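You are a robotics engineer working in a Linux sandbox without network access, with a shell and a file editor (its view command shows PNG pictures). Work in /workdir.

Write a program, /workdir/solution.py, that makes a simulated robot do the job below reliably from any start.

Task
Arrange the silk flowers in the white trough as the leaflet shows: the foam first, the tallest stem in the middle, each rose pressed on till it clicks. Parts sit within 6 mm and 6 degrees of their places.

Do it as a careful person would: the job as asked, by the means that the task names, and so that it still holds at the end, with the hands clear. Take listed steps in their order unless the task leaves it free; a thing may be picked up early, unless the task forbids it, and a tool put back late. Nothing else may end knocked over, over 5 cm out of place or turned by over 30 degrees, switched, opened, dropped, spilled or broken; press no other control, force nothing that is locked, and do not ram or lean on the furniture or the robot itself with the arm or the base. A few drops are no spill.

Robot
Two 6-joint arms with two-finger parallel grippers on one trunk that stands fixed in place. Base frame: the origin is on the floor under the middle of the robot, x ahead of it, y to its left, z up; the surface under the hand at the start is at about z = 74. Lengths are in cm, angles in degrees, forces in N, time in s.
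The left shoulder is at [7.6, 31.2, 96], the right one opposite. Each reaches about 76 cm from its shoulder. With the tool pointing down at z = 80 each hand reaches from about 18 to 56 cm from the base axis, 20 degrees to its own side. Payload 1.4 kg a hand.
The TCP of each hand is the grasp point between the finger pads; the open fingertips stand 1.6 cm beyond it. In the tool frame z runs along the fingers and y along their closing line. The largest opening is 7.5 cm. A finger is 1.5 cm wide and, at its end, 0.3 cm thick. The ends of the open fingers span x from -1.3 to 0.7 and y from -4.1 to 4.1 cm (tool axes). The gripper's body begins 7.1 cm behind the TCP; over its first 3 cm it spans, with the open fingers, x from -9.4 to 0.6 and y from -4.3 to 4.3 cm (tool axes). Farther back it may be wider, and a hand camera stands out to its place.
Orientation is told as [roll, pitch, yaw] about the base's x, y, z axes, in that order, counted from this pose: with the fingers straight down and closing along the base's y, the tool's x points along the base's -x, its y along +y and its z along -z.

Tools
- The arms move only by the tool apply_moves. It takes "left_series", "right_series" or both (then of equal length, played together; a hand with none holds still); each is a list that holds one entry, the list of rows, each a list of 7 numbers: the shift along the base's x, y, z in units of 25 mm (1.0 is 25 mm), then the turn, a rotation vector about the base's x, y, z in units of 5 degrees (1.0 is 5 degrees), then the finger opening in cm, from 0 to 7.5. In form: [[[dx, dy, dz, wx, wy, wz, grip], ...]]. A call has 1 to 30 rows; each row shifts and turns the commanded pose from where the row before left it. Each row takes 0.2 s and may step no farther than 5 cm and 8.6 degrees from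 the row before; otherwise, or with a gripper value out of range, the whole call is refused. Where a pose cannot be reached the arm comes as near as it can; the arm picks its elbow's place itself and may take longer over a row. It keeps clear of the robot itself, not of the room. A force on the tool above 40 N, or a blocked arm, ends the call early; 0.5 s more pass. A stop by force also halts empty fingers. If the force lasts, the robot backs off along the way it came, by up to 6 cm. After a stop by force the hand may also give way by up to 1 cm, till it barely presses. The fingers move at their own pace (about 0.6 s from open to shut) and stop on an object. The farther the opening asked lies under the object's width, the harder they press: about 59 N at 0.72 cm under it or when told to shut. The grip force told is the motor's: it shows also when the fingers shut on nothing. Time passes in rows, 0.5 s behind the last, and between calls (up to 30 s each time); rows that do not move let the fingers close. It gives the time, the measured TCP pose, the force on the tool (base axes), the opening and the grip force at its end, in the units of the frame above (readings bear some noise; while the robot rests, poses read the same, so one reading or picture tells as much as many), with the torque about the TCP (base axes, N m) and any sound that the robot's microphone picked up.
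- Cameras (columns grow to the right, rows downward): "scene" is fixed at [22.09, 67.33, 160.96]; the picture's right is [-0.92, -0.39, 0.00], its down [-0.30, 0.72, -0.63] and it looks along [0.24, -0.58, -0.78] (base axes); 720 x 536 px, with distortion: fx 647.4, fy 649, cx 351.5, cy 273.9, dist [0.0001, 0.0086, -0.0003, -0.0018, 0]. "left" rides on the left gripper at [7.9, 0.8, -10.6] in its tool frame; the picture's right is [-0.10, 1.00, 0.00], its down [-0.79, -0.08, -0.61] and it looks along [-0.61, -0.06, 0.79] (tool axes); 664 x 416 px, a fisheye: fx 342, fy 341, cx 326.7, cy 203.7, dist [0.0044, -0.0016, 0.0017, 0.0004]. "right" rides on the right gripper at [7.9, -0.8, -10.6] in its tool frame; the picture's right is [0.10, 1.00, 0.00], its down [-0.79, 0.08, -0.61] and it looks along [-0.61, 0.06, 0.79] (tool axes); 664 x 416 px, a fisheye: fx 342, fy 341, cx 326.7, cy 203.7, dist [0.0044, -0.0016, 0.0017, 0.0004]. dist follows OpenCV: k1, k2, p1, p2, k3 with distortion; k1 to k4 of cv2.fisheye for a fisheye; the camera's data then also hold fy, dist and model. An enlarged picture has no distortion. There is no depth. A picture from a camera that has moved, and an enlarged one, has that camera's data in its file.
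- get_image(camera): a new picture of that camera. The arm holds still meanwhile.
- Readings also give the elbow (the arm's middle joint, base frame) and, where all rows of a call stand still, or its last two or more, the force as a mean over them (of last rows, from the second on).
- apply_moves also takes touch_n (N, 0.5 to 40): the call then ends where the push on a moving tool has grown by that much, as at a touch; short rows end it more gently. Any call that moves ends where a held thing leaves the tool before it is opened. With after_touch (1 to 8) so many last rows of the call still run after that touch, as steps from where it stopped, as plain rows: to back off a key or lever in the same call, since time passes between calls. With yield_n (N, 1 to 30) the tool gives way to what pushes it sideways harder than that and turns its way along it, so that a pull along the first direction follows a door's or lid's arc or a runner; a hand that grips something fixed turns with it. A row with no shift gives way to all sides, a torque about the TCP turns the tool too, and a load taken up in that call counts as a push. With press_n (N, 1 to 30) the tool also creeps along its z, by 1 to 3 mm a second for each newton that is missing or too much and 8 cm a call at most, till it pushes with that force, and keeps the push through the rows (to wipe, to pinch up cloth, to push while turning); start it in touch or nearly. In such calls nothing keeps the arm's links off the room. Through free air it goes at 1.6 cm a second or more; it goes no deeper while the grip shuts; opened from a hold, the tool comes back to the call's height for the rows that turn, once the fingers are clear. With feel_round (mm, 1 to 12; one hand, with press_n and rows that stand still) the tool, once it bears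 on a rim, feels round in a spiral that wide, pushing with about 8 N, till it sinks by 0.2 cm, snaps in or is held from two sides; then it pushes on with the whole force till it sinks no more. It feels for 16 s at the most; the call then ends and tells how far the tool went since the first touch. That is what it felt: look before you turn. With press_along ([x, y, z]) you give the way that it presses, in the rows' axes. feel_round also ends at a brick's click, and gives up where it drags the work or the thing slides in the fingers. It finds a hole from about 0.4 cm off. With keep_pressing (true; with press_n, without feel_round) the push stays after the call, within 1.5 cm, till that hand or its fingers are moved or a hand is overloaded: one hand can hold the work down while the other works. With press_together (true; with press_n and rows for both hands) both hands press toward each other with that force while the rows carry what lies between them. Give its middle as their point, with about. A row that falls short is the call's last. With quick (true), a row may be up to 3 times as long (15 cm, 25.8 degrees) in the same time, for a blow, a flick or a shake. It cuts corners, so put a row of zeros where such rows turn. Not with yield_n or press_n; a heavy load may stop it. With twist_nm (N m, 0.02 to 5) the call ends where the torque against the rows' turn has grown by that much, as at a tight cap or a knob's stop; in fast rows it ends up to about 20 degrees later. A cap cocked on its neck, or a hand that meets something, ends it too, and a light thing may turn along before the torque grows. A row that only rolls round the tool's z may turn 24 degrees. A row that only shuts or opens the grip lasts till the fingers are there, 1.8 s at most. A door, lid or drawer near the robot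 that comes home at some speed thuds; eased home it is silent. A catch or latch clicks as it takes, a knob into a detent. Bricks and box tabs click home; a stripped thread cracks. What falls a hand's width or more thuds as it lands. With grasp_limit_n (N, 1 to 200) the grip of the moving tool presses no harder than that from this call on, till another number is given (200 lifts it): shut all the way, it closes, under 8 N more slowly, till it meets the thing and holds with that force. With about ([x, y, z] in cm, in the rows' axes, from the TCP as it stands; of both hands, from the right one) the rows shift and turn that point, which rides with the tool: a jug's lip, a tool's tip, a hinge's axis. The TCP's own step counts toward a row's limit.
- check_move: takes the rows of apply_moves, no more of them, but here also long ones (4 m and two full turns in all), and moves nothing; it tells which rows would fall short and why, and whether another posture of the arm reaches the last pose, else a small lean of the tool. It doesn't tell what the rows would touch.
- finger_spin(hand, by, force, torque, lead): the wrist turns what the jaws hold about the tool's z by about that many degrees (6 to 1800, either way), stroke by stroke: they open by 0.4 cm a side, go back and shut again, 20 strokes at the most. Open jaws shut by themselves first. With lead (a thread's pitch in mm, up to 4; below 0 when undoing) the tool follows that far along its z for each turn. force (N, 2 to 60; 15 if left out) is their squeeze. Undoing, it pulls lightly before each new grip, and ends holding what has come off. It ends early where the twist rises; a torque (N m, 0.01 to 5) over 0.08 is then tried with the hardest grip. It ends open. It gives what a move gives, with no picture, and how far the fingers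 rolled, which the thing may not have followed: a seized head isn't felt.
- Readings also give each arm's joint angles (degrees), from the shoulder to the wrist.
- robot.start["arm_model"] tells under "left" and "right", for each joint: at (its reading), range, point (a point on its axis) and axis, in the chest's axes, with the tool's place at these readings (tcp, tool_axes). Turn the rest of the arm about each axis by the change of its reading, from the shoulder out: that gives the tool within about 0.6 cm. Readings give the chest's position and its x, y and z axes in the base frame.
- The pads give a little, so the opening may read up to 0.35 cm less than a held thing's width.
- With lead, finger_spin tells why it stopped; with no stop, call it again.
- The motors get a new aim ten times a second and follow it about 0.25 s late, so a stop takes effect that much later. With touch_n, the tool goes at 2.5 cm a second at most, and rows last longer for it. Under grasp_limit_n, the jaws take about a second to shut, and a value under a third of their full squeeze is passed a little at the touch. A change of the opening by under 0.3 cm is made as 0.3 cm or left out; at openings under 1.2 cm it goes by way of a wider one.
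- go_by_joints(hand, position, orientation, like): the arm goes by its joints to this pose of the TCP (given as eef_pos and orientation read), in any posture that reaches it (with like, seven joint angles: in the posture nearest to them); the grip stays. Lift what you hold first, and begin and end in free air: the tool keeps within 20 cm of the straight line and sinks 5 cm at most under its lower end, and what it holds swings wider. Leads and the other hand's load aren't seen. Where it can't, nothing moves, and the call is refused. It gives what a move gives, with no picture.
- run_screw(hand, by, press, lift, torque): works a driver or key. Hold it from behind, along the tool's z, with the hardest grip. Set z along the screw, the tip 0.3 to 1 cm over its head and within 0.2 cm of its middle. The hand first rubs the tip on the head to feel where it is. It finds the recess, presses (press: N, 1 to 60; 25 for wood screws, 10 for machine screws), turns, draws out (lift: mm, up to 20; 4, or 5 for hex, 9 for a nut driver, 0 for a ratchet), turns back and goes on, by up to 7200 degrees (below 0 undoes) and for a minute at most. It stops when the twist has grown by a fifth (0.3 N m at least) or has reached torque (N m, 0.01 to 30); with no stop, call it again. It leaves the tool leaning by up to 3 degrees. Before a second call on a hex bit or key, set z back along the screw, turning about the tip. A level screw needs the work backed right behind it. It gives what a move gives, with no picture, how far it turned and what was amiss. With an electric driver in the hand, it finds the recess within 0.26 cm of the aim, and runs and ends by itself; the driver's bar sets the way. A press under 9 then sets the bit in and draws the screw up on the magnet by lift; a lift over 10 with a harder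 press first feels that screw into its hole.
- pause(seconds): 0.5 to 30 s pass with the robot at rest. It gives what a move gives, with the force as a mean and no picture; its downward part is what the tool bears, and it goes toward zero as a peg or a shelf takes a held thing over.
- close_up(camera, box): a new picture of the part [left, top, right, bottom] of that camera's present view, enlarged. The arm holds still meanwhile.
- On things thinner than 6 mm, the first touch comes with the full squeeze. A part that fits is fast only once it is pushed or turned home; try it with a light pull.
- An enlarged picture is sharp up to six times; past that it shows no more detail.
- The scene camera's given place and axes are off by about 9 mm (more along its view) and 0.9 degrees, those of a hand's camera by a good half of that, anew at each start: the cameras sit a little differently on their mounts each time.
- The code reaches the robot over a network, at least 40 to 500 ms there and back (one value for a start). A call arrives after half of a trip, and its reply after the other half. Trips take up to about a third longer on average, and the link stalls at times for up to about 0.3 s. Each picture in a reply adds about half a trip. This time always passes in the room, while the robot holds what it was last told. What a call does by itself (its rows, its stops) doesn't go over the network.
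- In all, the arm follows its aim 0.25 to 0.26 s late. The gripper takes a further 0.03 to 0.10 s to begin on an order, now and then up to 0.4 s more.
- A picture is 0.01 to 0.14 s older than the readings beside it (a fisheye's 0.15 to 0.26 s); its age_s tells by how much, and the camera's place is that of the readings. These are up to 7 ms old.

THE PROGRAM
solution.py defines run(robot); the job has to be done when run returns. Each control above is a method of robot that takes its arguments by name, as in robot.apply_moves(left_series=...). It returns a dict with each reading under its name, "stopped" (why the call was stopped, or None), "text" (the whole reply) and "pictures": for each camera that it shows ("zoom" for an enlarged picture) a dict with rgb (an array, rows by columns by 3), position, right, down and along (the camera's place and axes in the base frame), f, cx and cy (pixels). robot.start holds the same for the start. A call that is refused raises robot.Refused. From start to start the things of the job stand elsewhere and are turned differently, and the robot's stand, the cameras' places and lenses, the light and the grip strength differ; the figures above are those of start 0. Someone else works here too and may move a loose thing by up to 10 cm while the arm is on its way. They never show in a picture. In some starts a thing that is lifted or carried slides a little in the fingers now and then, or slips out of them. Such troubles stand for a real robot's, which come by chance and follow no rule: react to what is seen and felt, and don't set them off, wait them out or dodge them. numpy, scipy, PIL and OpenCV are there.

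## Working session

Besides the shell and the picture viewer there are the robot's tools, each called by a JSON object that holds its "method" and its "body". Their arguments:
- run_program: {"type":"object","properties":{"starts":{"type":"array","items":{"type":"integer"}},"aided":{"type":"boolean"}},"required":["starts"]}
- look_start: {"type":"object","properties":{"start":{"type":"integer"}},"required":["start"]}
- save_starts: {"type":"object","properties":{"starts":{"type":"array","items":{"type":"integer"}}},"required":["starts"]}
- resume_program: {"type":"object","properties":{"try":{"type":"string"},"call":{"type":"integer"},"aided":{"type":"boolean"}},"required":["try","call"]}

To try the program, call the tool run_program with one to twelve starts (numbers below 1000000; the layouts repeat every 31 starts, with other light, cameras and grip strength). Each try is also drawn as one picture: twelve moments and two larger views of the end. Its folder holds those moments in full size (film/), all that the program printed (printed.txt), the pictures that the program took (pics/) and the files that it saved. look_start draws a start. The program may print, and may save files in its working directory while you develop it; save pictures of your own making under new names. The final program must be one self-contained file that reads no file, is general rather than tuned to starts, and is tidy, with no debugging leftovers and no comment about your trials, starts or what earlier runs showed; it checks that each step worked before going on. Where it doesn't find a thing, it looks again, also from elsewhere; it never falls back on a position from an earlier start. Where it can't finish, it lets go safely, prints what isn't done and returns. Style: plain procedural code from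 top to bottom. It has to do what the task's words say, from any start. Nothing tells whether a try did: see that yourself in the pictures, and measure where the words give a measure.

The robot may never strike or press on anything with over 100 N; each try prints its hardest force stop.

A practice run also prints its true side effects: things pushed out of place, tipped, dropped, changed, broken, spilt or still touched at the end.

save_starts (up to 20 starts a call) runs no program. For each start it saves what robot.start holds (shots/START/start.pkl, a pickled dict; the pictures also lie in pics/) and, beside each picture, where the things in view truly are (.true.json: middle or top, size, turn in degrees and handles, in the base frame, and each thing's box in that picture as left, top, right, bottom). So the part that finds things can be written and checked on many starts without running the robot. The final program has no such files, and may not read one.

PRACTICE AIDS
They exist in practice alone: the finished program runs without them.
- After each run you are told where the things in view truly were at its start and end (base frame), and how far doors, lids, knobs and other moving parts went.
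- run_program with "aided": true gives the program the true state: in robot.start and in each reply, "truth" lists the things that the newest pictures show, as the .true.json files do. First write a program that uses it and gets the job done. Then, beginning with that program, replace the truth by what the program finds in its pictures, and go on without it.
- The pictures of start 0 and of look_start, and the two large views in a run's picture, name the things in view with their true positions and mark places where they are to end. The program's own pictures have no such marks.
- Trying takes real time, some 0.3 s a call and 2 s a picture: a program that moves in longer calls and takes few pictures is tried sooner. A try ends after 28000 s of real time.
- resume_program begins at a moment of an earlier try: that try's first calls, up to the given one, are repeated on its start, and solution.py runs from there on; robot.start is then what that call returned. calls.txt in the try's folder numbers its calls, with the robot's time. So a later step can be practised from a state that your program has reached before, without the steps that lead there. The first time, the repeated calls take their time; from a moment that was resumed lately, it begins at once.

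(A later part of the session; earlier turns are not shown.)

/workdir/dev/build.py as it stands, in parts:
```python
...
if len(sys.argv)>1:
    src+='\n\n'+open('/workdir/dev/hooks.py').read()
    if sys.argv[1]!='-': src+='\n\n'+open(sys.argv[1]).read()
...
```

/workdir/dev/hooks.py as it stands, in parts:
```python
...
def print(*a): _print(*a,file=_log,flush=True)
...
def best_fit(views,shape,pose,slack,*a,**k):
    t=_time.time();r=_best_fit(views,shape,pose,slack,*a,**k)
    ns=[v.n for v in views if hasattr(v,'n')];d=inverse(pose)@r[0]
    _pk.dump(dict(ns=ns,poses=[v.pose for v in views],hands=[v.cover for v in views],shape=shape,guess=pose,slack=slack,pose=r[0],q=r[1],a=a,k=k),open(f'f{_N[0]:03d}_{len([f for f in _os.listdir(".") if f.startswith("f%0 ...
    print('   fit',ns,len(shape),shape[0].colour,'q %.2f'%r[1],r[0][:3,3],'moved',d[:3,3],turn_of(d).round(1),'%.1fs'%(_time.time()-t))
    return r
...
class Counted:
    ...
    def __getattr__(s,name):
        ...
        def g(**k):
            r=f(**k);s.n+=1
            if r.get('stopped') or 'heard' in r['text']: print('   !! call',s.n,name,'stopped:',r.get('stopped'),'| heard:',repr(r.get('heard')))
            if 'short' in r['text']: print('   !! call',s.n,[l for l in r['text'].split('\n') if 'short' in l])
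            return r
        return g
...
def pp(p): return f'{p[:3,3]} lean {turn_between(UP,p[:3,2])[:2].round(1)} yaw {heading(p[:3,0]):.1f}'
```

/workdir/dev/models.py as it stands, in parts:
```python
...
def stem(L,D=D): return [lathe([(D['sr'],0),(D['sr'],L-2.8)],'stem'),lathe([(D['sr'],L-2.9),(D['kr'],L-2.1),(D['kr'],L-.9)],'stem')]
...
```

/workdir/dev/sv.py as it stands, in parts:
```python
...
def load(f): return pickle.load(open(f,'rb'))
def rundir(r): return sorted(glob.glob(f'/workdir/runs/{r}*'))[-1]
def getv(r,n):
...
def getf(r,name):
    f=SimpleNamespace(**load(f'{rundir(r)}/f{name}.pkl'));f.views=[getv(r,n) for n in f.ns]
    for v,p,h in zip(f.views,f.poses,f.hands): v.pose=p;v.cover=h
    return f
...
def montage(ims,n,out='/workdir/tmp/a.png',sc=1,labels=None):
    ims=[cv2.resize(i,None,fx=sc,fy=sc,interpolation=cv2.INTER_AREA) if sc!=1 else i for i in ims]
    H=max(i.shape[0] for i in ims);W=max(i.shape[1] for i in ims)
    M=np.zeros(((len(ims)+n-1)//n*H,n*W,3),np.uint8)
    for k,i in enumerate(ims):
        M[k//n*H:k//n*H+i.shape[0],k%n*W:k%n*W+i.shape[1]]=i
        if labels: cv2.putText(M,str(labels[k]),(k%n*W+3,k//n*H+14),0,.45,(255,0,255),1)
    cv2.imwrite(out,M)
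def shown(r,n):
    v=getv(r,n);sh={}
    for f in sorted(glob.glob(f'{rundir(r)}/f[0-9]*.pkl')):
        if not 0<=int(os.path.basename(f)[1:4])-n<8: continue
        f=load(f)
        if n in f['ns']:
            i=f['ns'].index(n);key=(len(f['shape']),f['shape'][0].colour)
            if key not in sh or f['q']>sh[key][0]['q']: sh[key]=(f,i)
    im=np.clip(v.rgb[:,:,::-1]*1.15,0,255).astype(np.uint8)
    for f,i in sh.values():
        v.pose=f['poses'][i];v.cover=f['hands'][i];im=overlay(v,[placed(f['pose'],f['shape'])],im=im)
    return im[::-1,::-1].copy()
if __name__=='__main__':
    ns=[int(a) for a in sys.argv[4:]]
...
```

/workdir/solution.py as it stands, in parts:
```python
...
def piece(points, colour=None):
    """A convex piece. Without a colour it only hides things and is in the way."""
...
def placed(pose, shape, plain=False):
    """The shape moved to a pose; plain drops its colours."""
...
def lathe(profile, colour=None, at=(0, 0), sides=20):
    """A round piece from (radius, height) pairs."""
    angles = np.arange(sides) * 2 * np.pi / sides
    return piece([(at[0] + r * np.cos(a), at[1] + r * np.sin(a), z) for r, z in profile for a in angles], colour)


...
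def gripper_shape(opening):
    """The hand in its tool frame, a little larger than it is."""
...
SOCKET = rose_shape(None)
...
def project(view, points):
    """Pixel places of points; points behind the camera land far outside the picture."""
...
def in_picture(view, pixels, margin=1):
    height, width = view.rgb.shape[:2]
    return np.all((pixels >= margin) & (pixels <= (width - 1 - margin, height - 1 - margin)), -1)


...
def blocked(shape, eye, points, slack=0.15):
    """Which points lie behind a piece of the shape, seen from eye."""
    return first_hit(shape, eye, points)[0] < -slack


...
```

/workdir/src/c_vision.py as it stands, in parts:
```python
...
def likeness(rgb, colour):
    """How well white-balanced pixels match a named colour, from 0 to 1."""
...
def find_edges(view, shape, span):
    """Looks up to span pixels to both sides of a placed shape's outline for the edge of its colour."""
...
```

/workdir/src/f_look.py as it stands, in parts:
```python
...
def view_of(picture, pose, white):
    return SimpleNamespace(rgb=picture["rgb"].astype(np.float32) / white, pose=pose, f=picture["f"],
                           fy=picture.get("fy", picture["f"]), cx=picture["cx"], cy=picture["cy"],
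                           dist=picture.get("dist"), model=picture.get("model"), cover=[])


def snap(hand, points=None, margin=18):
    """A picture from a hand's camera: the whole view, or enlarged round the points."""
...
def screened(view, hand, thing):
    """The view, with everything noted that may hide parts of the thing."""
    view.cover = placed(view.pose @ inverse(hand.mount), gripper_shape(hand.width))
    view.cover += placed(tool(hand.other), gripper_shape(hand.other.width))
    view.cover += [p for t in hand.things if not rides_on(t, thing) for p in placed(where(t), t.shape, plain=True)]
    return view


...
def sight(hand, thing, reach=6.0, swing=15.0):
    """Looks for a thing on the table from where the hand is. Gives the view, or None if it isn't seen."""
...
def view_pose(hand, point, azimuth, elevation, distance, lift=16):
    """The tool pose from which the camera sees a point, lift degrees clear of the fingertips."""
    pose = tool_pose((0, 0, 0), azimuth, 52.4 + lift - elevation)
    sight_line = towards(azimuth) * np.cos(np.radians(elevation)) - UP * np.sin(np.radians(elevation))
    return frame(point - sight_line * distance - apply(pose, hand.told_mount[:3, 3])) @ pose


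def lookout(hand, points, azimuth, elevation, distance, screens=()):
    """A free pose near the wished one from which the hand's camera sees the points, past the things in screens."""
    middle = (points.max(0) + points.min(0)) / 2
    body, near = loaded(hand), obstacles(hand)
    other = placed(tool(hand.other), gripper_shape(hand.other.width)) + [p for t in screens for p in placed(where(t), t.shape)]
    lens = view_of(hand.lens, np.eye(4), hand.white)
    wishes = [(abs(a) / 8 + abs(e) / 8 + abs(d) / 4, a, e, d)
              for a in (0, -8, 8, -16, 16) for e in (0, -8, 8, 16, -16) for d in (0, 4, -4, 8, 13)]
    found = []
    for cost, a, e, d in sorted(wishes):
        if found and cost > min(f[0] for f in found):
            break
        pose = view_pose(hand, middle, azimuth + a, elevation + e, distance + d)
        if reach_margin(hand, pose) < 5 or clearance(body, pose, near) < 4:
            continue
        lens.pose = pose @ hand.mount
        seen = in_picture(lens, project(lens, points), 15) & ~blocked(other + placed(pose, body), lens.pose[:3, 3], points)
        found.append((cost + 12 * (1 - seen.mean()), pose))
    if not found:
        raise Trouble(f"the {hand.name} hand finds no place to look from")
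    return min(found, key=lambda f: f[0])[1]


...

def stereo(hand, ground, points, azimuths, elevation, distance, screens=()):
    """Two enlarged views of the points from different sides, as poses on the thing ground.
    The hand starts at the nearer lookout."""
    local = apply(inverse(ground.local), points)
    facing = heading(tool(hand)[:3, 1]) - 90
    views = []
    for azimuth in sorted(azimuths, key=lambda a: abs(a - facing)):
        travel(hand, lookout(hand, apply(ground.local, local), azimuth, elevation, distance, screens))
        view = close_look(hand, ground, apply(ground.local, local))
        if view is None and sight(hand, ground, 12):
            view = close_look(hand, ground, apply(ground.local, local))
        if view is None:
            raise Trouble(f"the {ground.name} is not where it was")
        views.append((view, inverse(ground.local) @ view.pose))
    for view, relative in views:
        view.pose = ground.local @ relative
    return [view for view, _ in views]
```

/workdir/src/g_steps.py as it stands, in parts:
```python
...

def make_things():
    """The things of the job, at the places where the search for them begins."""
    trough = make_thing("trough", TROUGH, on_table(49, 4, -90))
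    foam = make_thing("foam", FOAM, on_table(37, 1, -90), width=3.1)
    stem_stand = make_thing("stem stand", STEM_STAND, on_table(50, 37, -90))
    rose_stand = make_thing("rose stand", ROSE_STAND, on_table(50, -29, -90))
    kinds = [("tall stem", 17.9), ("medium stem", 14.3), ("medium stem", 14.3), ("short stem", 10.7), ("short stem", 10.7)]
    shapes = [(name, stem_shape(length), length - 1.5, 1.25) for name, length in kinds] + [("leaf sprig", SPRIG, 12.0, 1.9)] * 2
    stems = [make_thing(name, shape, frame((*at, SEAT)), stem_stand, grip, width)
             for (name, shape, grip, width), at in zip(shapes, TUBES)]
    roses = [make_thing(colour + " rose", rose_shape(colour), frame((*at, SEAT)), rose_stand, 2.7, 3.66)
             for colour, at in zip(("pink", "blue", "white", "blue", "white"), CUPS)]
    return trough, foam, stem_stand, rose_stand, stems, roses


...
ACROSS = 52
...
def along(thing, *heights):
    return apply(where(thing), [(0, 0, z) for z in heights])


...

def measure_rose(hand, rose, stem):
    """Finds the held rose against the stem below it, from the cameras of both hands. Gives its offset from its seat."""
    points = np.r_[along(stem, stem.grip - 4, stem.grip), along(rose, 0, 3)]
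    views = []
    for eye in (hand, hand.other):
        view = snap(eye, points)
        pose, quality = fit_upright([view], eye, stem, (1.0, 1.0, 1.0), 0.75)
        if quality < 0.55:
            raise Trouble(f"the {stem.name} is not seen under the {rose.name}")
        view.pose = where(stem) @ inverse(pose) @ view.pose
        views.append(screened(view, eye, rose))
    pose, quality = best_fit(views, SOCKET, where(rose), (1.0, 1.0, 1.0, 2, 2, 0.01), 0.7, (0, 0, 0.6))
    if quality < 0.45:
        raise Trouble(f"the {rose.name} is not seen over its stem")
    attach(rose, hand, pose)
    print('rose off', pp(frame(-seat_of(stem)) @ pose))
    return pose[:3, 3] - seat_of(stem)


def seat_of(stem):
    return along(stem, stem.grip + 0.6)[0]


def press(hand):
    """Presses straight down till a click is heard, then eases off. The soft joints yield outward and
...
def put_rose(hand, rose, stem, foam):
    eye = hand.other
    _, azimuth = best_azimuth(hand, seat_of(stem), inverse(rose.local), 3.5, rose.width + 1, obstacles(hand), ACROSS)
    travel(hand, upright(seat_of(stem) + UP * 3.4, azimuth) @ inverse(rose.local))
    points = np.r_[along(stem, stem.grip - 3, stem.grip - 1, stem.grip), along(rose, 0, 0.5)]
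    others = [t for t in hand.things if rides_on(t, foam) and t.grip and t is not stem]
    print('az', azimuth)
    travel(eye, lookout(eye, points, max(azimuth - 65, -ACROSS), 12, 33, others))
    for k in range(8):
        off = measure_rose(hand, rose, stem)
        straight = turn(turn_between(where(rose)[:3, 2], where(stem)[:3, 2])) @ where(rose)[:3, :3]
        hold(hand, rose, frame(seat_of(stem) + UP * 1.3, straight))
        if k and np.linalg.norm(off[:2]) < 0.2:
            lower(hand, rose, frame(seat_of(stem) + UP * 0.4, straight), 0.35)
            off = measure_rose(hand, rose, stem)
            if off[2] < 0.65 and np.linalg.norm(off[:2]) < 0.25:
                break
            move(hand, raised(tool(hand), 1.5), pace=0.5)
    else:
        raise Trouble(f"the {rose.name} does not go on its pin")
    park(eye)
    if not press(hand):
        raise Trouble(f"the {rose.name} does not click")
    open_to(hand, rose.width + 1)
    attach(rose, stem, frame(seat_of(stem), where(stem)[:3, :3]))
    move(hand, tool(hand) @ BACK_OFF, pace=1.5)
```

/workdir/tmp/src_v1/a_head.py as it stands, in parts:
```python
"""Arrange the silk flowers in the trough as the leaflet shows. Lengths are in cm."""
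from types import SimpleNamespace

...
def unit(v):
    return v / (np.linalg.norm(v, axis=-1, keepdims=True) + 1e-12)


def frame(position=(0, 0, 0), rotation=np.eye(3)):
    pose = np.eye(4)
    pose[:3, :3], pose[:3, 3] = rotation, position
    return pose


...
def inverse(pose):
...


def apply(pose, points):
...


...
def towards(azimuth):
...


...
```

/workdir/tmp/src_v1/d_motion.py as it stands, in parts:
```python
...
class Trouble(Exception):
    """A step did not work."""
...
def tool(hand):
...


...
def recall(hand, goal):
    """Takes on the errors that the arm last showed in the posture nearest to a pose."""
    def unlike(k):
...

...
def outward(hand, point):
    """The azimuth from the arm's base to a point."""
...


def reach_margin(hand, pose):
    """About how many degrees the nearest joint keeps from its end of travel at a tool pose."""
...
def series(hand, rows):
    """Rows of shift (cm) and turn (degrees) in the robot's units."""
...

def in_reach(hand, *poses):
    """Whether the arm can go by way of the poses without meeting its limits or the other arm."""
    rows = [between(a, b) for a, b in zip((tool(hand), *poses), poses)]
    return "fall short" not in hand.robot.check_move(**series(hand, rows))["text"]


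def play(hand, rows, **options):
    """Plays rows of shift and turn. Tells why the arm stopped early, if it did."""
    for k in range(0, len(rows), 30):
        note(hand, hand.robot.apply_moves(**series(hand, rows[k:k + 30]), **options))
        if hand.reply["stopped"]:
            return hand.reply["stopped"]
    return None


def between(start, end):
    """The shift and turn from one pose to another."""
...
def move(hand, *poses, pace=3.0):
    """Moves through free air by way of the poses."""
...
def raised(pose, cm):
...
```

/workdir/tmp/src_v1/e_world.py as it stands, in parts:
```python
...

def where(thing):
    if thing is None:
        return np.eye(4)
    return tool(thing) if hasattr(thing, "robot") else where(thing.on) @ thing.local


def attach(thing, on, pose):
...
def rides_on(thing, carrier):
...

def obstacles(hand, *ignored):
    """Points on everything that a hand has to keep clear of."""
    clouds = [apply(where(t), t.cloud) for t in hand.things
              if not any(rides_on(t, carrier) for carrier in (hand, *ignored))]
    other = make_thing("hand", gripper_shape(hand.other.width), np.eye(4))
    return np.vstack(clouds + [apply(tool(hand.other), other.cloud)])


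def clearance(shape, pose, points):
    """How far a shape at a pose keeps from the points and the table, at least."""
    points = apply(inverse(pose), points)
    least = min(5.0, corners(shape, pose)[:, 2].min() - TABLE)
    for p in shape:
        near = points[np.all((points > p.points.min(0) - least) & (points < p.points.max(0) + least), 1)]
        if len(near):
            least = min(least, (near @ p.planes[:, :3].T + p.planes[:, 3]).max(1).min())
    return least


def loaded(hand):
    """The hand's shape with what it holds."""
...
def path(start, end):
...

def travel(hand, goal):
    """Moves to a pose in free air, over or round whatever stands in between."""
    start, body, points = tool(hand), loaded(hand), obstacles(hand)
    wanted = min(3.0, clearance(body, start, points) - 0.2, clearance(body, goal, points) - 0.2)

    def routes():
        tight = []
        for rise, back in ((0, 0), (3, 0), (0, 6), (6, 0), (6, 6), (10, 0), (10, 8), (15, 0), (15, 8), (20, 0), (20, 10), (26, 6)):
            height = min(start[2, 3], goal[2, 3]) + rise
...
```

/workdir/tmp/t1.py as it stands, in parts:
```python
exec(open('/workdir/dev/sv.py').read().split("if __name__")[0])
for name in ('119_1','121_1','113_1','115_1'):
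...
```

```bash
cd /workdir; python3 - <<'E'
def sub(p,a,b,n=1):
    s=open(p).read();assert a in s,(p,a);open(p,'w').write(s.replace(a,b) if n==0 else s.replace(a,b,n))
def cut(p,a,b,new):
    s=open(p).read();i=s.index(a);j=s.index(b,i) if b else len(s);open(p,'w').write(s[:i]+new+s[j:])
p='src/d_motion.py'
cut(p,'def in_reach','def play','''def objection(hand, *poses):
    """Why the arm cannot go by way of the poses (its limits, the other arm); None if it can."""
    rows = [between(a, b) for a, b in zip((tool(hand), *poses), poses)]
    text = hand.robot.check_move(**series(hand, rows))["text"]
    return text if "fall short" in text else None


''')
p='src/e_world.py'
cut(p,'def obstacles','def clearance','''def arm_shape(hand):
    """The hand with its wrist and forearm, where they are."""
    wrist, elbow = apply(tool(hand), (-4.4, 0, -16.6)), np.array(hand.reply[hand.name + "_elbow"])
    ball = 5.0 * unit(np.array([(x, y, z) for x in (-1, 0, 1) for y in (-1, 0, 1) for z in (-1, 0, 1) if x or y or z]))
    return placed(tool(hand), gripper_shape(hand.width)) + [piece(np.r_[wrist + ball, elbow + ball])]


def obstacles(hand, *ignored):
    """Points on everything that a hand has to keep clear of."""
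    clouds = [apply(where(t), t.cloud) for t in hand.things
              if not any(rides_on(t, carrier) for carrier in (hand, *ignored))]
    return np.vstack(clouds + [cloud_of(arm_shape(hand.other), 1.5)])


''')
cut(p,'def make_thing','def where','''def cloud_of(shape, pitch):
    """Points about pitch cm apart on the edges of a shape."""
    ends = np.vstack([p.points[p.edges[:, :2]] for p in shape])
    cloud = np.vstack([np.linspace(a, b, int(np.linalg.norm(b - a) / pitch) + 2) for a, b in ends])
    return cloud[np.unique(np.round(cloud * 1.5 / pitch), axis=0, return_index=True)[1]]


def make_thing(name, shape, local, on=None, grip=0.0, width=0.0):
    """A thing at the pose local on another thing, in a hand, or (on is None) in the base frame.
    grip is the height at which it is held, width what the fingers then read."""
    return SimpleNamespace(name=name, shape=shape, cloud=cloud_of(shape, 0.6), local=local, on=on, doubt=None,
                           grip=grip, width=width)


''')
cut(p,'def travel',None,'''def route_to(hand, goal):
    """Two poses by way of which the hand gets to a goal, over or round whatever stands in between; or None."""
    start, body, points = tool(hand), loaded(hand), obstacles(hand)
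    wanted = min(3.0, clearance(body, start, points) - 0.2, clearance(body, goal, points) - 0.2)

    def routes():
        tight = []
        for rise, back in ((0, 0), (3, 0), (0, 6), (6, 0), (6, 6), (10, 0), (10, 8), (15, 0), (15, 8), (20, 0), (20, 10), (26, 6)):
            height = min(start[2, 3], goal[2, 3]) + rise
            a, b = (frame(-back * towards(outward(hand, p[:3, 3]))) @ raised(p, max(0, height - p[2, 3])) for p in (start, goal))
            across = path(a, b)
            ends = min(clearance(body, p, points) for p in path(start, a) + path(b, goal)) - wanted
            middle = min(clearance(body, p, points) for p in across) - 2.5
            merit = min(ends, middle, min(reach_margin(hand, p) for p in across) / 10)
            if merit >= 0:
                yield a, b
            elif merit > -2:
                tight.append((merit, a, b))
        print('   tight routes', [float(round(t[0], 1)) for t in tight])
        yield from (route[1:] for route in sorted(tight, key=lambda route: -route[0]))

    for route in routes():
        why = objection(hand, *route, goal)
        if why is None:
            return route
        if "no clear posture" in why:
            break
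    return None


def travel(hand, goal, route=None):
    """Moves to a pose in free air."""
    route = route or route_to(hand, goal)
    if route is None:
        raise Trouble(f"the {hand.name} hand finds no free way")
    first = route[0] @ inverse(tool(hand))
    recall(hand, goal)
    move(hand, first @ tool(hand), route[1], goal)
    short = np.linalg.norm(tool(hand)[:3, 3] - goal[:3, 3])
    if short > 4:
        raise Trouble(f"the {hand.name} hand does not get to where it should")
    if short > 1.2:
        move(hand, goal)


''')
p='src/f_look.py'
sub(p,'''    view.cover += placed(tool(hand.other), gripper_shape(hand.other.width))
''','''    view.cover += arm_shape(hand.other)
''')
cut(p,'def lookout','def stereo','''def look_from(hand, points, azimuth, elevation, distance, screens=(), unlike=None):
    """Takes the hand to a free pose near the wished one from which its camera sees the points, past the
    things in screens and from well aside of the azimuth unlike. Gives the azimuth that it looks in."""
    middle = (points.max(0) + points.min(0)) / 2
    body, near = loaded(hand), obstacles(hand)
    other = arm_shape(hand.other) + [p for t in screens for p in placed(where(t), t.shape)]
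    lens = view_of(hand.lens, np.eye(4), hand.white)
    queue = sorted((abs(a) / 8 + abs(e) / 8 + abs(d) / 4, False, azimuth + a, elevation + e, distance + d)
                   for a in range(-32, 33, 8) for e in (0, -8, 8, 16, -16) for d in (0, 4, -4, 8, 13))
    barred = []
    while queue and len(barred) < 10:
        cost, weighed, *wish = heapq.heappop(queue)
        pose = view_pose(hand, middle, *wish)
        if not weighed:
            if (unlike is None or abs(wish[0] - unlike) > 22) and reach_margin(hand, pose) > 5 and clearance(body, pose, near) > 4:
                lens.pose = pose @ hand.mount
                seen = in_picture(lens, project(lens, points), 15) & ~blocked(other + placed(pose, body), lens.pose[:3, 3], points)
                heapq.heappush(queue, (cost + 12 * (1 - seen.mean()), True, *wish))
        elif all(np.linalg.norm(pose[:3, 3] - place) > 4.5 for place in barred):
            route = route_to(hand, pose)
            if route:
                print('   look', hand.name, np.round(wish), 'cost %.1f' % cost, len(barred))
                travel(hand, pose, route)
                return wish[0]
            barred.append(pose[:3, 3])
    raise Trouble(f"the {hand.name} hand finds no place to look from")


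def locate(hand, thing):
    """Finds a thing on the table near its last known place, from one lookout after another."""
    for swing, elevation, distance, reach in ((0, 50, 34, 9), (0, 62, 40, 15), (25, 55, 40, 15), (-25, 55, 40, 15)):
        look_from(hand, apply(thing.local, thing.cloud[::20]), outward(hand, thing.local[:3, 3]) + swing, elevation, distance)
        if sight(hand, thing, reach, 37.5):
            return
    raise Trouble(f"the {thing.name} is not to be seen")


''')
sub(p,'''    views = []
    for azimuth in sorted(azimuths, key=lambda a: abs(a - facing)):
        travel(hand, lookout(hand, apply(ground.local, local), azimuth, elevation, distance, screens))
''','''    views, taken = [], None
    for azimuth in sorted(azimuths, key=lambda a: abs(a - facing)):
        taken = look_from(hand, apply(ground.local, local), azimuth, elevation, distance, screens, taken)
''')
sub('src/a_head.py','from types import','import heapq\nfrom types import')
p='src/g_steps.py'
cut(p,'def measure_rose','def seat_of','''def measure_rose(hand, rose, stem):
    """Finds the held rose against the stem below it, where the lines of sight from both hands meet.
    Gives its offset from its seat."""
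    points = np.r_[along(stem, stem.grip - 4, stem.grip), along(rose, 0, 3)]
    head = stem.shape + [lathe([(1, -1), (1, stem.grip - 5)], sides=6)]
    pose, lines = where(rose), []
    for eye in (hand, hand.other):
        view = screened(snap(eye, points), eye, stem)
        seen, quality = best_fit([view], head, where(stem), (1, 1, 1, 1, 1, 0.01), 0.9, (0, 0, stem.grip))
        if quality < 0.6:
            raise Trouble(f"the {stem.name} is not seen under the {rose.name}")
        view.pose = where(stem) @ inverse(seen) @ view.pose
        pose, quality = best_fit([screened(view, eye, rose)], SOCKET, pose, (1, 1, 1, 2, 2, 0.01), 0.85, (0, 0, 0.6))
        if quality < 0.55:
            raise Trouble(f"the {rose.name} is not seen over its stem")
        lines.append((pose[:3, 3], unit(pose[:3, 3] - view.pose[:3, 3])))
    aside = [np.eye(3) - 0.98 * np.outer(way, way) for _, way in lines]
    foot = np.linalg.solve(sum(aside), sum(a @ point for a, (point, _) in zip(aside, lines)))
    attach(rose, hand, frame(foot, pose[:3, :3]))
    print('rose off', pp(frame(-seat_of(stem)) @ where(rose)), 'gap', lines[0][0] - foot, lines[1][0] - foot)
    return foot - seat_of(stem)


''')
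sub(p,'''    travel(eye, lookout(eye, points, max(azimuth - 65, -ACROSS), 12, 33, others))
''','''    look_from(eye, points, max(azimuth - 65, -ACROSS), 12, 33, others, azimuth)
    sight(eye, foam)
''')
p='dev/hooks.py'
sub(p,'''print('   !! call',s.n,[l for l in r['text'].split('\\n') if 'short' in l])''','''print('   ! short',s.n,name,[l.replace('would fall short','').replace('the arm would meet the robot','').replace(' reaches the last pose','')[:130] for l in r['text'].split('\\n') if 'short' in l])''')
E
python3 dev/build.py dev/x2.py; python3 -m pyflakes solution.py 2>&1 | head
```

```text
python3.13: No module named pyflakes
```

{"method": "run_program", "body": {"starts": [0,1,2,3,6,7]}}

```text
start 0: the program ran to its end; ended at 52 s after 39 calls; force stops 0; side effects: sf foam is still touched; picture: runs/031_start0/film.png
truly, at the start (base frame, cm): white trough middle [50.7, 4.6, 76.9], turned -91.0 degrees; foam block middle [36.7, 4.1, 77.3], turned -90.0 degrees; short stem middle [54.1, 40.8, 80.7], turned -105.0 degrees; medium stem middle [59.7, 43.1, 82.5], turned -106.0 degrees; tall stem middle [56.2, 28.5, 84.3], turned -106.0 degrees; medium stem middle [58.1, 35.8, 82.5], turned -106.0 degrees; short stem middle [52.1, 33.6, 80.7], turned -105.0 degrees; leaf sprig middle [50.5, 45.8, 81.8], turned -105.0 degrees; leaf sprig middle [46.5, 31.4, 81.8], turned -105.0 degrees; blue silk rose middle [42.4, -36.1, 77.4], turned -73.0 degrees; white silk rose middle [50.6, -37.3, 77.4], turned -73.0 degrees; pink silk rose middle [40.3, -29.4, 77.4], turned -73.0 degrees; white silk rose middle [46.5, -23.9, 77.4], turned -73.0 degrees; blue silk rose middle [48.5, -30.6, 77.4], turned -73.0 degrees; flower head stand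 middle [44.7, -31.8, 75.1], turned -73.0 degrees; stem stand middle [53.6, 37.0, 76.1], turned -105.0 degrees
truly, at the end (base frame, cm): white trough middle [50.7, 4.6, 76.9], turned -91.0 degrees; foam block middle [50.4, 6.1, 84.6], turned -88.0 degrees; short stem middle [54.1, 40.8, 80.7], turned -105.0 degrees; medium stem middle [59.7, 43.1, 82.5], turned -106.0 degrees; tall stem middle [56.2, 28.5, 84.3], turned -106.0 degrees; medium stem middle [58.1, 35.8, 82.5], turned -106.0 degrees; short stem middle [52.1, 33.6, 80.7], turned -105.0 degrees; leaf sprig middle [50.5, 45.8, 81.8], turned -105.0 degrees; leaf sprig middle [46.5, 31.4, 81.8], turned -105.0 degrees; blue silk rose middle [42.4, -36.1, 77.4], turned -73.0 degrees; white silk rose middle [50.6, -37.3, 77.4], turned -73.0 degrees; pink silk rose middle [40.3, -29.4, 77.4], turned -73.0 degrees; white silk rose middle [46.5, -23.9, 77.4], turned -73.0 degrees; blue silk rose middle [48.5, -30.6, 77.4], turned -73.0 degrees; leaflet middle [76.1, 4.1, 87.3], turned -90.0 degrees; stem stand middle [53.6, 37.0, 76.1], turned -105.0 degrees
TROUBLE the foam is not seen at the trough 36

start 1: the program ran to its end; ended at 379 s after 313 calls; force stops 0; side effects: none; picture: runs/031_start1/film.png
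truly, at the start (base frame, cm): white trough middle [49.7, 4.1, 76.9], turned -90.0 degrees; foam block middle [36.5, 6.8, 77.3], turned -94.0 degrees; short stem middle [46.9, 43.2, 80.7], turned -68.0 degrees; medium stem middle [49.9, 48.5, 82.5], turned -68.0 degrees; tall stem middle [56.0, 34.7, 84.3], turned -68.0 degrees; medium stem middle [53.1, 41.7, 82.5], turned -68.0 degrees; short stem middle [49.7, 36.3, 80.7], turned -68.0 degrees; leaf sprig middle [40.9, 45.0, 81.8], turned -68.0 degrees; leaf sprig middle [46.5, 31.1, 81.8], turned -68.0 degrees; blue silk rose middle [47.8, -33.0, 77.4], turned -106.0 degrees; white silk rose middle [54.0, -38.4, 77.4], turned -106.0 degrees; pink silk rose middle [49.7, -26.2, 77.4], turned -106.0 degrees; white silk rose middle [57.9, -25.0, 77.4], turned -106.0 degrees; blue silk rose middle [56.0, -31.7, 77.4], turned -106.0 degrees; stem stand middle [48.8, 39.9, 76.1], turned -68.0 degrees; flower head stand middle [52.1, -30.6, 75.1], turned -106.0 degrees
truly, at the end (base frame, cm): white trough middle [49.7, 4.1, 76.9], turned -90.0 degrees; foam block middle [49.8, 4.1, 78.0], turned -90.0 degrees; short stem middle [46.9, 43.2, 80.7], turned -68.0 degrees; medium stem middle [49.8, 8.7, 84.9], turned -153.0 degrees; tall stem middle [50.1, 4.3, 86.7], turned -105.0 degrees; medium stem middle [49.7, -0.6, 84.9], turned -76.0 degrees; short stem middle [49.8, -5.1, 83.1], turned -38.0 degrees; leaf sprig middle [40.9, 45.0, 81.8], turned -68.0 degrees; leaf sprig middle [46.5, 31.1, 81.8], turned -68.0 degrees; blue silk rose middle [47.8, -33.0, 77.4], turned -106.0 degrees; white silk rose middle [54.0, -38.4, 77.4], turned -106.0 degrees; pink silk rose middle [49.7, -26.2, 77.4], turned -106.0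 degrees; white silk rose middle [57.9, -25.0, 77.4], turned -106.0 degrees; blue silk rose middle [56.0, -31.7, 77.4], turned -106.0 degrees; stem stand middle [48.8, 39.9, 76.1], turned -68.0 degrees; flower head stand middle [52.1, -30.6, 75.1], turned -106.0 degrees
TROUBLE the short stem is not where it was 310

start 2: the program ran to its end; ended at 418 s after 327 calls; force stops 0; side effects: none; picture: runs/031_start2/film.png
truly, at the start (base frame, cm): white trough middle [49.2, 3.1, 76.9], turned -73.0 degrees; foam block middle [36.7, 4.1, 77.3], turned -90.0 degrees; short stem middle [51.1, 38.9, 80.7], turned -80.0 degrees; medium stem middle [55.2, 43.4, 82.5], turned -80.0 degrees; tall stem middle [58.3, 28.7, 84.3], turned -80.0 degrees; medium stem middle [56.9, 36.1, 82.5], turned -80.0 degrees; short stem middle [52.4, 31.5, 80.7], turned -80.0 degrees; leaf sprig middle [45.7, 41.9, 81.8], turned -80.0 degrees; leaf sprig middle [48.3, 27.1, 81.8], turned -80.0 degrees; blue silk rose middle [48.6, -33.1, 77.4], turned -115.0 degrees; white silk rose middle [53.9, -39.4, 77.4], turned -115.0 degrees; pink silk rose middle [51.6, -26.7, 77.4], turned -115.0 degrees; white silk rose middle [59.9, -26.8, 77.4], turned -115.0 degrees; blue silk rose middle [56.9, -33.1, 77.4], turned -115.0 degrees; stem stand middle [52.3, 35.3, 76.1], turned -80.0 degrees; flower head stand middle [53.3, -31.4, 75.1], turned -115.0 degrees
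truly, at the end (base frame, cm): white trough middle [49.2, 3.1, 76.9], turned -73.0 degrees; foam block middle [49.3, 3.1, 78.0], turned -73.0 degrees; short stem middle [51.1, 38.9, 80.7], turned -80.0 degrees; medium stem middle [47.9, 7.6, 84.9], turned -149.0 degrees; tall stem middle [49.3, 3.2, 86.7], turned -109.0 degrees; medium stem middle [50.7, -1.1, 84.9], turned -64.0 degrees; short stem middle [51.9, -5.7, 83.1], turned -43.0 degrees; leaf sprig middle [45.7, 41.9, 81.8], turned -80.0 degrees; leaf sprig middle [48.3, 27.1, 81.8], turned -80.0 degrees; blue silk rose middle [48.6, -33.1, 77.4], turned -115.0 degrees; white silk rose middle [53.9, -39.4, 77.4], turned -115.0 degrees; pink silk rose middle [51.6, -26.7, 77.4], turned -115.0 degrees; white silk rose middle [59.9, -26.8, 77.4], turned -115.0 degrees; blue silk rose middle [56.9, -33.1, 77.4], turned -115.0 degrees; stem stand middle [52.3, 35.3, 76.1], turned -80.0 degrees; flower head stand middle [53.3, -31.4, 75.1], turned -115.0 degrees
TROUBLE the short stem is not where it was 324

start 3: the program ran to its end; ended at 251 s after 199 calls; force stops 0; side effects: none; picture: runs/031_start3/film.png
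truly, at the start (base frame, cm): white trough middle [49.7, 4.1, 76.9], turned -90.0 degrees; foam block middle [36.7, 4.1, 77.3], turned -90.0 degrees; short stem middle [43.3, 39.5, 80.7], turned -70.0 degrees; medium stem middle [46.4, 44.6, 82.5], turned -70.0 degrees; tall stem middle [52.1, 30.7, 84.3], turned -70.0 degrees; medium stem middle [49.5, 37.8, 82.5], turned -70.0 degrees; short stem middle [45.9, 32.4, 80.7], turned -70.0 degrees; leaf sprig middle [37.3, 41.4, 81.8], turned -70.0 degrees; leaf sprig middle [42.5, 27.4, 81.8], turned -70.0 degrees; blue silk rose middle [40.9, -30.3, 77.4], turned -116.0 degrees; white silk rose middle [46.1, -36.7, 77.4], turned -116.0 degrees; pink silk rose middle [43.9, -24.0, 77.4], turned -116.0 degrees; white silk rose middle [52.2, -24.1, 77.4], turned -116.0 degrees; blue silk rose middle [49.1, -30.4, 77.4], turned -116.0 degrees; flower head stand middle [45.5, -28.7, 75.1], turned -116.0 degrees; stem stand middle [45.0, 36.1, 76.1], turned -70.0 degrees
truly, at the end (base frame, cm): white trough middle [49.7, 4.1, 76.9], turned -90.0 degrees; foam block middle [49.7, 4.2, 78.0], turned -90.0 degrees; short stem middle [43.3, 39.5, 80.7], turned -70.0 degrees; medium stem middle [46.4, 44.6, 82.5], turned -70.0 degrees; tall stem middle [49.7, 4.2, 86.7], turned -103.0 degrees; medium stem middle [49.9, -0.2, 84.9], turned -62.0 degrees; short stem middle [45.8, 32.4, 80.7], turned -70.0 degrees; leaf sprig middle [37.3, 41.4, 81.8], turned -70.0 degrees; leaf sprig middle [42.5, 27.4, 81.8], turned -70.0 degrees; blue silk rose middle [40.9, -30.3, 77.4], turned -116.0 degrees; white silk rose middle [46.1, -36.7, 77.4], turned -116.0 degrees; pink silk rose middle [43.9, -24.0, 77.4], turned -116.0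 degrees; white silk rose middle [52.2, -24.1, 77.4], turned -116.0 degrees; blue silk rose middle [49.1, -30.4, 77.4], turned -116.0 degrees; stem stand middle [45.0, 36.1, 76.1], turned -70.0 degrees; flower head stand middle [45.5, -28.7, 75.1], turned -116.0 degrees
TROUBLE the medium stem is not where it was 196

start 6: the program ran to its end; ended at 915 s after 735 calls; force stops 0; side effects: sf sprig0 is still touched; picture: runs/031_start6/film.png
truly, at the start (base frame, cm): white trough middle [50.4, 4.6, 76.9], turned -92.0 degrees; foam block middle [36.8, -6.3, 77.3], turned -96.0 degrees; short stem middle [53.5, 41.3, 80.7], turned -109.0 degrees; medium stem middle [59.2, 43.4, 82.5], turned -109.0 degrees; tall stem middle [54.9, 28.9, 84.3], turned -109.0 degrees; medium stem middle [57.3, 36.1, 82.5], turned -109.0 degrees; short stem middle [51.1, 34.2, 80.7], turned -109.0 degrees; leaf sprig middle [50.1, 46.6, 81.8], turned -109.0 degrees; leaf sprig middle [45.4, 32.4, 81.8], turned -109.0 degrees; blue silk rose middle [39.6, -33.4, 77.4], turned -118.0 degrees; white silk rose middle [44.5, -40.0, 77.4], turned -118.0 degrees; pink silk rose middle [43.0, -27.2, 77.4], turned -118.0 degrees; white silk rose middle [51.2, -27.7, 77.4], turned -118.0 degrees; blue silk rose middle [47.9, -33.9, 77.4], turned -118.0 degrees; flower head stand middle [44.4, -32.0, 75.1], turned -118.0 degrees; stem stand middle [52.8, 37.6, 76.1], turned -109.0 degrees
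truly, at the end (base frame, cm): white trough middle [50.4, 4.6, 76.9], turned -92.0 degrees; foam block middle [50.5, 4.5, 78.0], turned -92.0 degrees; short stem middle [50.7, 13.8, 83.1], turned -152.0 degrees; medium stem middle [50.8, 9.2, 84.9], turned -148.0 degrees; tall stem middle [50.5, 4.4, 86.7], turned -137.0 degrees; medium stem middle [50.2, 0.0, 84.9], turned -101.0 degrees; short stem middle [50.1, -4.6, 83.1], turned -47.0 degrees; leaf sprig middle [50.4, 17.4, 91.3], turned -74.0 degrees; leaf sprig middle [50.0, -8.8, 84.2], turned -167.0 degrees; blue silk rose middle [49.9, -4.4, 89.6], turned -60.0 degrees; white silk rose middle [50.9, 9.5, 93.2], turned -104.0 degrees; pink silk rose middle [50.5, 4.4, 96.8], turned -78.0 degrees; white silk rose middle [49.9, 0.3, 93.2], turned -76.0 degrees; blue silk rose middle [50.4, 14.0, 89.6], turned -85.0 degrees; stem stand middle [52.7, 37.6, 76.1], turned -109.0 degrees; leaflet middle [76.1, 4.1, 87.3], turned -90.0 degrees
TROUBLE the leaf sprig is not seen over the foam 732

start 7: the program ran to its end; ended at 538 s after 403 calls; force stops 0; side effects: sf head0 is still touched; picture: runs/031_start7/film.png
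truly, at the start (base frame, cm): white trough middle [49.7, 4.1, 76.9], turned -90.0 degrees; foam block middle [36.6, 3.1, 77.3], turned -90.0 degrees; short stem middle [48.1, 39.1, 80.7], turned -100.0 degrees; medium stem middle [53.5, 42.0, 82.5], turned -100.0 degrees; tall stem middle [51.4, 27.1, 84.3], turned -100.0 degrees; medium stem middle [52.6, 34.5, 82.5], turned -100.0 degrees; short stem middle [46.9, 31.7, 80.7], turned -100.0 degrees; leaf sprig middle [44.0, 43.8, 81.8], turned -100.0 degrees; leaf sprig middle [41.5, 29.0, 81.8], turned -100.0 degrees; blue silk rose middle [56.1, -32.0, 77.4], turned -70.0 degrees; white silk rose middle [64.3, -32.7, 77.4], turned -70.0 degrees; pink silk rose middle [53.7, -25.4, 77.4], turned -70.0 degrees; white silk rose middle [59.6, -19.5, 77.4], turned -70.0 degrees; blue silk rose middle [61.9, -26.1, 77.4], turned -70.0 degrees; stem stand middle [48.0, 35.3, 76.1], turned -100.0 degrees; flower head stand middle [58.2, -27.5, 75.1], turned -70.0 degrees
truly, at the end (base frame, cm): white trough middle [49.7, 4.1, 76.9], turned -90.0 degrees; foam block middle [49.8, 4.2, 78.0], turned -90.0 degrees; short stem middle [49.8, 13.4, 83.1], turned -155.0 degrees; medium stem middle [49.8, 8.8, 84.9], turned -147.0 degrees; tall stem middle [50.0, 4.3, 86.7], turned -128.0 degrees; medium stem middle [49.8, -0.4, 84.9], turned -107.0 degrees; short stem middle [49.8, -5.0, 83.1], turned -44.0 degrees; leaf sprig middle [44.0, 43.8, 81.8], turned -100.0 degrees; leaf sprig middle [41.5, 29.0, 81.8], turned -100.0 degrees; blue silk rose middle [49.8, -5.4, 93.6], turned -43.0 degrees; white silk rose middle [64.3, -32.7, 77.4], turned -70.0 degrees; pink silk rose middle [53.7, -25.4, 77.4], turned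 -70.0 degrees; white silk rose middle [59.6, -19.6, 77.4], turned -70.0 degrees; blue silk rose middle [61.9, -26.2, 77.4], turned -70.0 degrees; leaflet middle [76.1, 4.1, 87.3], turned -90.0 degrees; flower head stand middle [58.2, -27.5, 75.1], turned -70.0 degrees
TROUBLE the blue rose is not seen over its stem 400
```

```bash
cd /workdir; cat > dev/why.py <<'E'
# why.py cols scale RUN:n,n ...  (n negative: counted back from the last fitted view)
exec(open('/workdir/dev/sv.py').read().split("if __name__")[0])
ims=[];labels=[]
for a in sys.argv[3:]:
    r,ns=a.split(':');r=r.replace('/','_start')
    last=max(int(os.path.basename(f)[1:4]) for f in glob.glob(f'{rundir(r)}/f[0-9]*.pkl'))
    for n in ns.split(','):
        n=int(n);n=n if n>0 else last+n
        im=shown(r,n);ims.append(im);labels.append(f'{r[4:]} {n}')
montage(ims,int(sys.argv[1]),sc=float(sys.argv[2]),labels=labels)
E
sed -i "s#def rundir(r): return sorted(glob.glob(f'/workdir/runs/{r}\*'))\[-1\]#def rundir(r): return f'/workdir/runs/{r}' if os.path.isdir(f'/workdir/runs/{r}') else sorted(glob.glob(f'/workdir/runs/{r}*'))[-1]#" dev/sv.py
for s in 0 1 2 3 6 7; do echo "=== $s"; grep -B5 TROUBLE runs/031_start$s/log.txt | cut -c1-130; done; python3 dev/why.py 4 0.6 031/0:-1,0 031/1:0 031/2:0 031/3:0 031/6:-1,0 031/7:0
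```

```text
=== 0
   fit [8] 5 white q 0.85 [48.19  6.56 74.44] moved [-0.29 -2.11  0.44] [-1.5  1.5 -0.7] 0.3s
   look right [45 35 44] cost 1.0 0
   fit [9] 5 white q 0.97 [50.52  5.93 74.65] moved [0.53 1.01 0.65] [ 0.5 -1.1 -1.1] 0.1s
   fit [8, 9] 8 foam q 0.56 [49.4   8.32 80.86] moved [-1.99 -0.82 -0.5 ] [-1.8  0.9  4.5] 1.1s
foam off [-1.77 -0.15  6.86] lean [-1.5  1.3] yaw 3.7
TROUBLE the foam is not seen at the trough call 36
=== 1
== checkpoint stem-9.2 call 303 t 366.9
   look left [14. 50. 34.] cost 0.2 0
   fit [50] 15 wood q 0.89 [48.65 40.7  74.05] moved [-0.02  0.01  0.05] [-0.1 -0.   0.1] 0.1s
plan short stem az -9 here 1.18 there 1.01 tilt 35 az2 -83
   fit [51] 3 stem q 0.00 [46.68 43.92 75.3 ] moved [0. 0. 0.] [0. 0. 0.] 0.2s
TROUBLE the short stem is not where it was call 310
=== 2
== checkpoint stem-9.2 call 317 t 404.9
   look left [ 7. 50. 34.] cost 0.0 0
   fit [50] 15 wood q 0.97 [52.54 35.39 74.02] moved [0.1  0.02 0.02] [0.  0.1 0.1] 0.0s
plan short stem az -24 here 1.13 there 1.10 tilt 35 az2 -72
   fit [51] 3 stem q 0.00 [51.36 39.07 75.3 ] moved [0. 0. 0.] [0. 0. 0.] 0.2s
TROUBLE the short stem is not where it was call 324
=== 3
== checkpoint stem-4.6 call 189 t 238.2
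   look left [ 9. 50. 34.] cost 0.2 0
   fit [34] 21 wood q 0.99 [45.08 36.53 73.95] moved [-0.05  0.02 -0.05] [-0.  -0.2  0.2] 0.0s
plan medium stem az 21 here 1.50 there 1.43 tilt 45 az2 -25
   fit [35] 3 stem q 0.34 [46.69 44.11 76.41] moved [-0.01 -1.13  1.11] [-1.9  0.5 -0. ] 0.4s
TROUBLE the medium stem is not where it was call 196
=== 6
   look right [25 12 38] cost 6.4 0
   fit [115] 45 foam q 0.98 [50.44  4.92 74.6 ] moved [-0.05  0.01 -0.07] [ 0.1 -0.  -0.3] 0.1s
   look right [52 12 34] cost 6.4 0
   fit [116] 45 foam q 0.97 [50.51  4.92 74.73] moved [-0.    0.08  0.06] [-0.  -0.2 -0.3] 0.1s
   fit [115, 116] 2 stem q 0.49 [50.37 17.54 84.8 ] moved [-0.79  0.24  0.28] [-2.1  1.8 -0. ] 0.6s
TROUBLE the leaf sprig is not seen over the foam call 732
=== 7
az 50.76560285501971
   look left [-14.  12.  33.] cost 0.0 0
   fit [64] 28 foam q 0.81 [50.59  4.91 74.44] moved [-1.17  0.73 -0.23] [-2.2  0.1  2.8] 0.1s
   fit [65] 4 stem q 0.88 [49.08 -5.32 78.02] moved [-2.18 -2.25  0.36] [ 1.2 -0.6 -0. ] 0.4s
   fit [65] 3 green q 0.04 [49.65 -5.2  91.51] moved [0.17 0.07 0.13] [ 0.8  0.3 -0. ] 0.3s
TROUBLE the blue rose is not seen over its stem call 400
```

View /workdir/tmp/a.png

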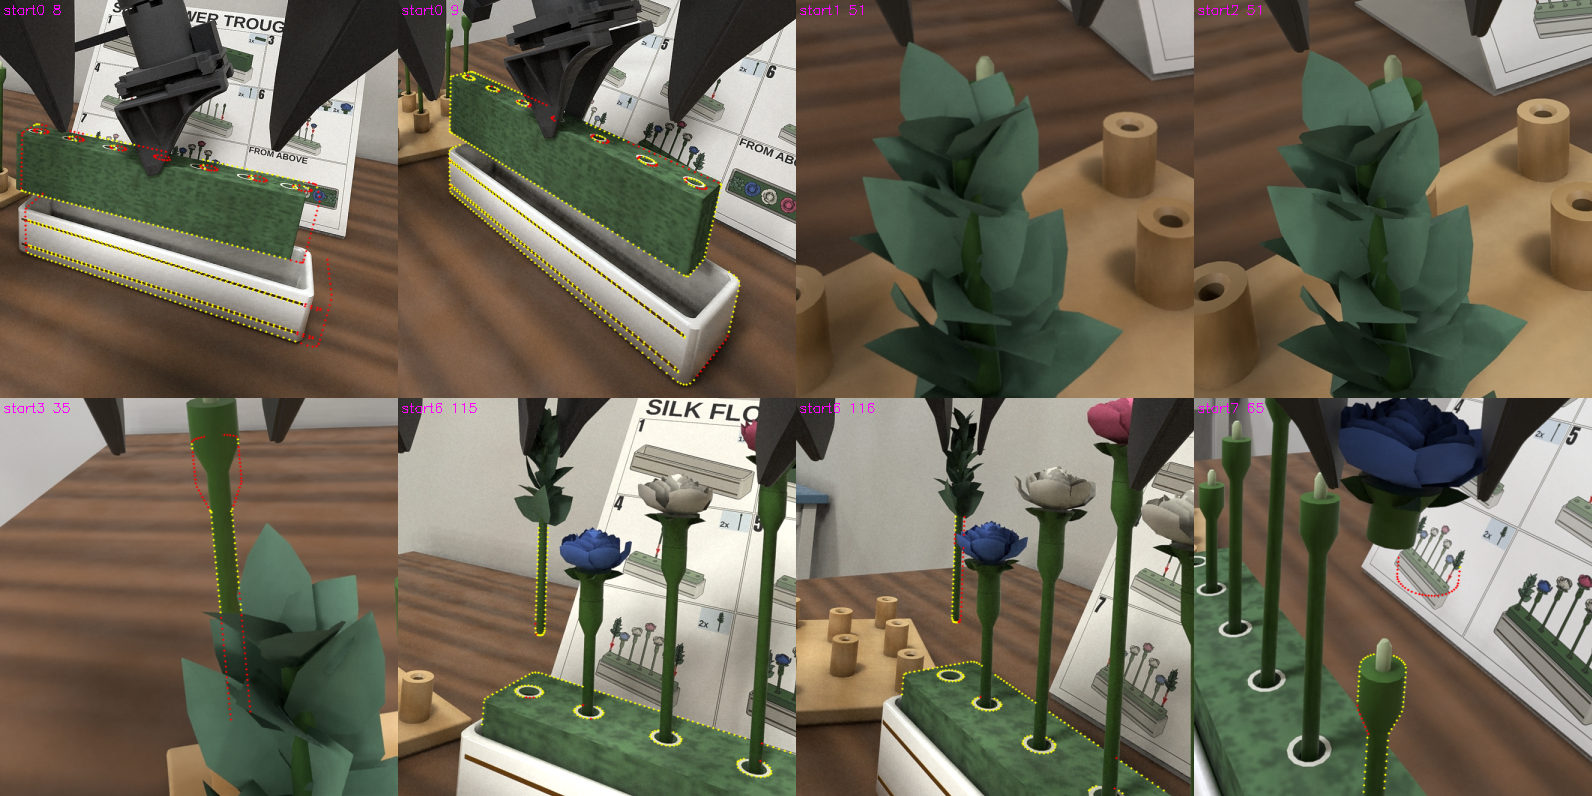

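```bash
cd /workdir; python3 - <<'E'
exec(open('/workdir/dev/sv.py').read().split("if __name__")[0])
f=getf('031_start6','116_1');v=f.views[1]
e=find_edges(v,placed(f.pose,f.shape),4)
px=project(v,e.points)
print(v.f,v.white,e.pixel.mean())
print(np.c_[px,e.shift,e.clear][::3].round(1).T)
x,y=px[len(px)//3].astype(int)
x=int(px[:,0].mean());
for y in (int(np.percentile(px[:,1],25)),int(np.percentile(px[:,1],70))):
    row=v.rgb[y-1:y+2,x-14:x+15].mean(0)
    print(row.T.round(0).astype(int));print(likeness(row,'stem').round(1));print(likeness(row,'green').round(1))
E
ls runs/*/f[0-9]*.pkl | wc -l
```

```text
945.4 [1.04 1.   1.  ] 0.03911447841330668
[[394.1 383.  383.8 385.1 385.8 386.6 387.4 388.2 389.7 397.4 397.4 398.2 399.  399.8 400.6 401.4 402.3 403.1 401.2]
 [289.8 457.6 435.4 398.3 375.9 353.4 330.7 308.  293.9 289.7 465.5 443.4 421.1 398.8 376.4 353.9 331.3 308.6 290.8]
 [ -2.   -2.3  -4.9  -2.5  -3.   -2.7  -2.9  -3.   -2.7  -0.   -0.1  -0.1  -0.    0.   -0.2  -0.    0.1   0.   -0.3]
 [  1.    0.    0.    0.6   0.2   1.    1.    0.9   1.    1.    1.    1.    0.2   1.    1.    1.    1.    1.    1. ]]
[[106 105 103 102 103 105 101  99  98  99  97  78  48  37  32  32  31  29  28  32  36  40  44  59  84  89  91  95  92]
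 [ 82  82  78  78  79  81  78  76  77  78  79  72  51  46  42  43  44  44  43  49  55  56  57  64  78  75  72  75  74]
 [ 62  61  60  60  62  65  62  59  59  61  64  55  34  27  21  22  21  17  15  17  20  22  25  37  59  60  58  62  61]]
[0.  0.  0.  0.  0.  0.  0.  0.  0.  0.  0.  0.  0.  0.2 0.7 0.7 0.9 1.  1.  1.  1.  1.  1.  0.  0.  0.  0.  0.  0. ]
[0.  0.  0.  0.  0.  0.  0.  0.  0.  0.  0.  0.  0.  1.  1.  1.  1.  1.  1.  1.  1.  1.  1.  0.1 0.  0.  0.  0.  0. ]
[[146 147 147 144 145 145 149 138  67  35  34  29  31  33  34  35  36  38  41  44 103 152 147 146 147 145 146 146 146]
 [142 144 144 143 142 143 148 140  70  42  43  41  45  46  47  49  52  56  56  57 110 154 145 144 144 143 142 144 144]
 [135 136 137 134 133 134 138 128  56  25  25  19  22  23  23  23  24  24  26  31  94 142 137 135 135 134 133 134 134]]
[0.  0.  0.  0.  0.  0.  0.  0.  0.  0.1 0.2 1.  0.8 0.7 0.9 1.  1.  1.  1.  0.4 0.  0.  0.  0.  0.  0.  0.  0.  0. ]
[0.  0.  0.  0.  0.  0.  0.  0.  0.  0.7 1.  1.  1.  1.  1.  1.  1.  1.  1.  1.  0.1 0.  0.  0.  0.  0.  0.  0.  0. ]
1394
```

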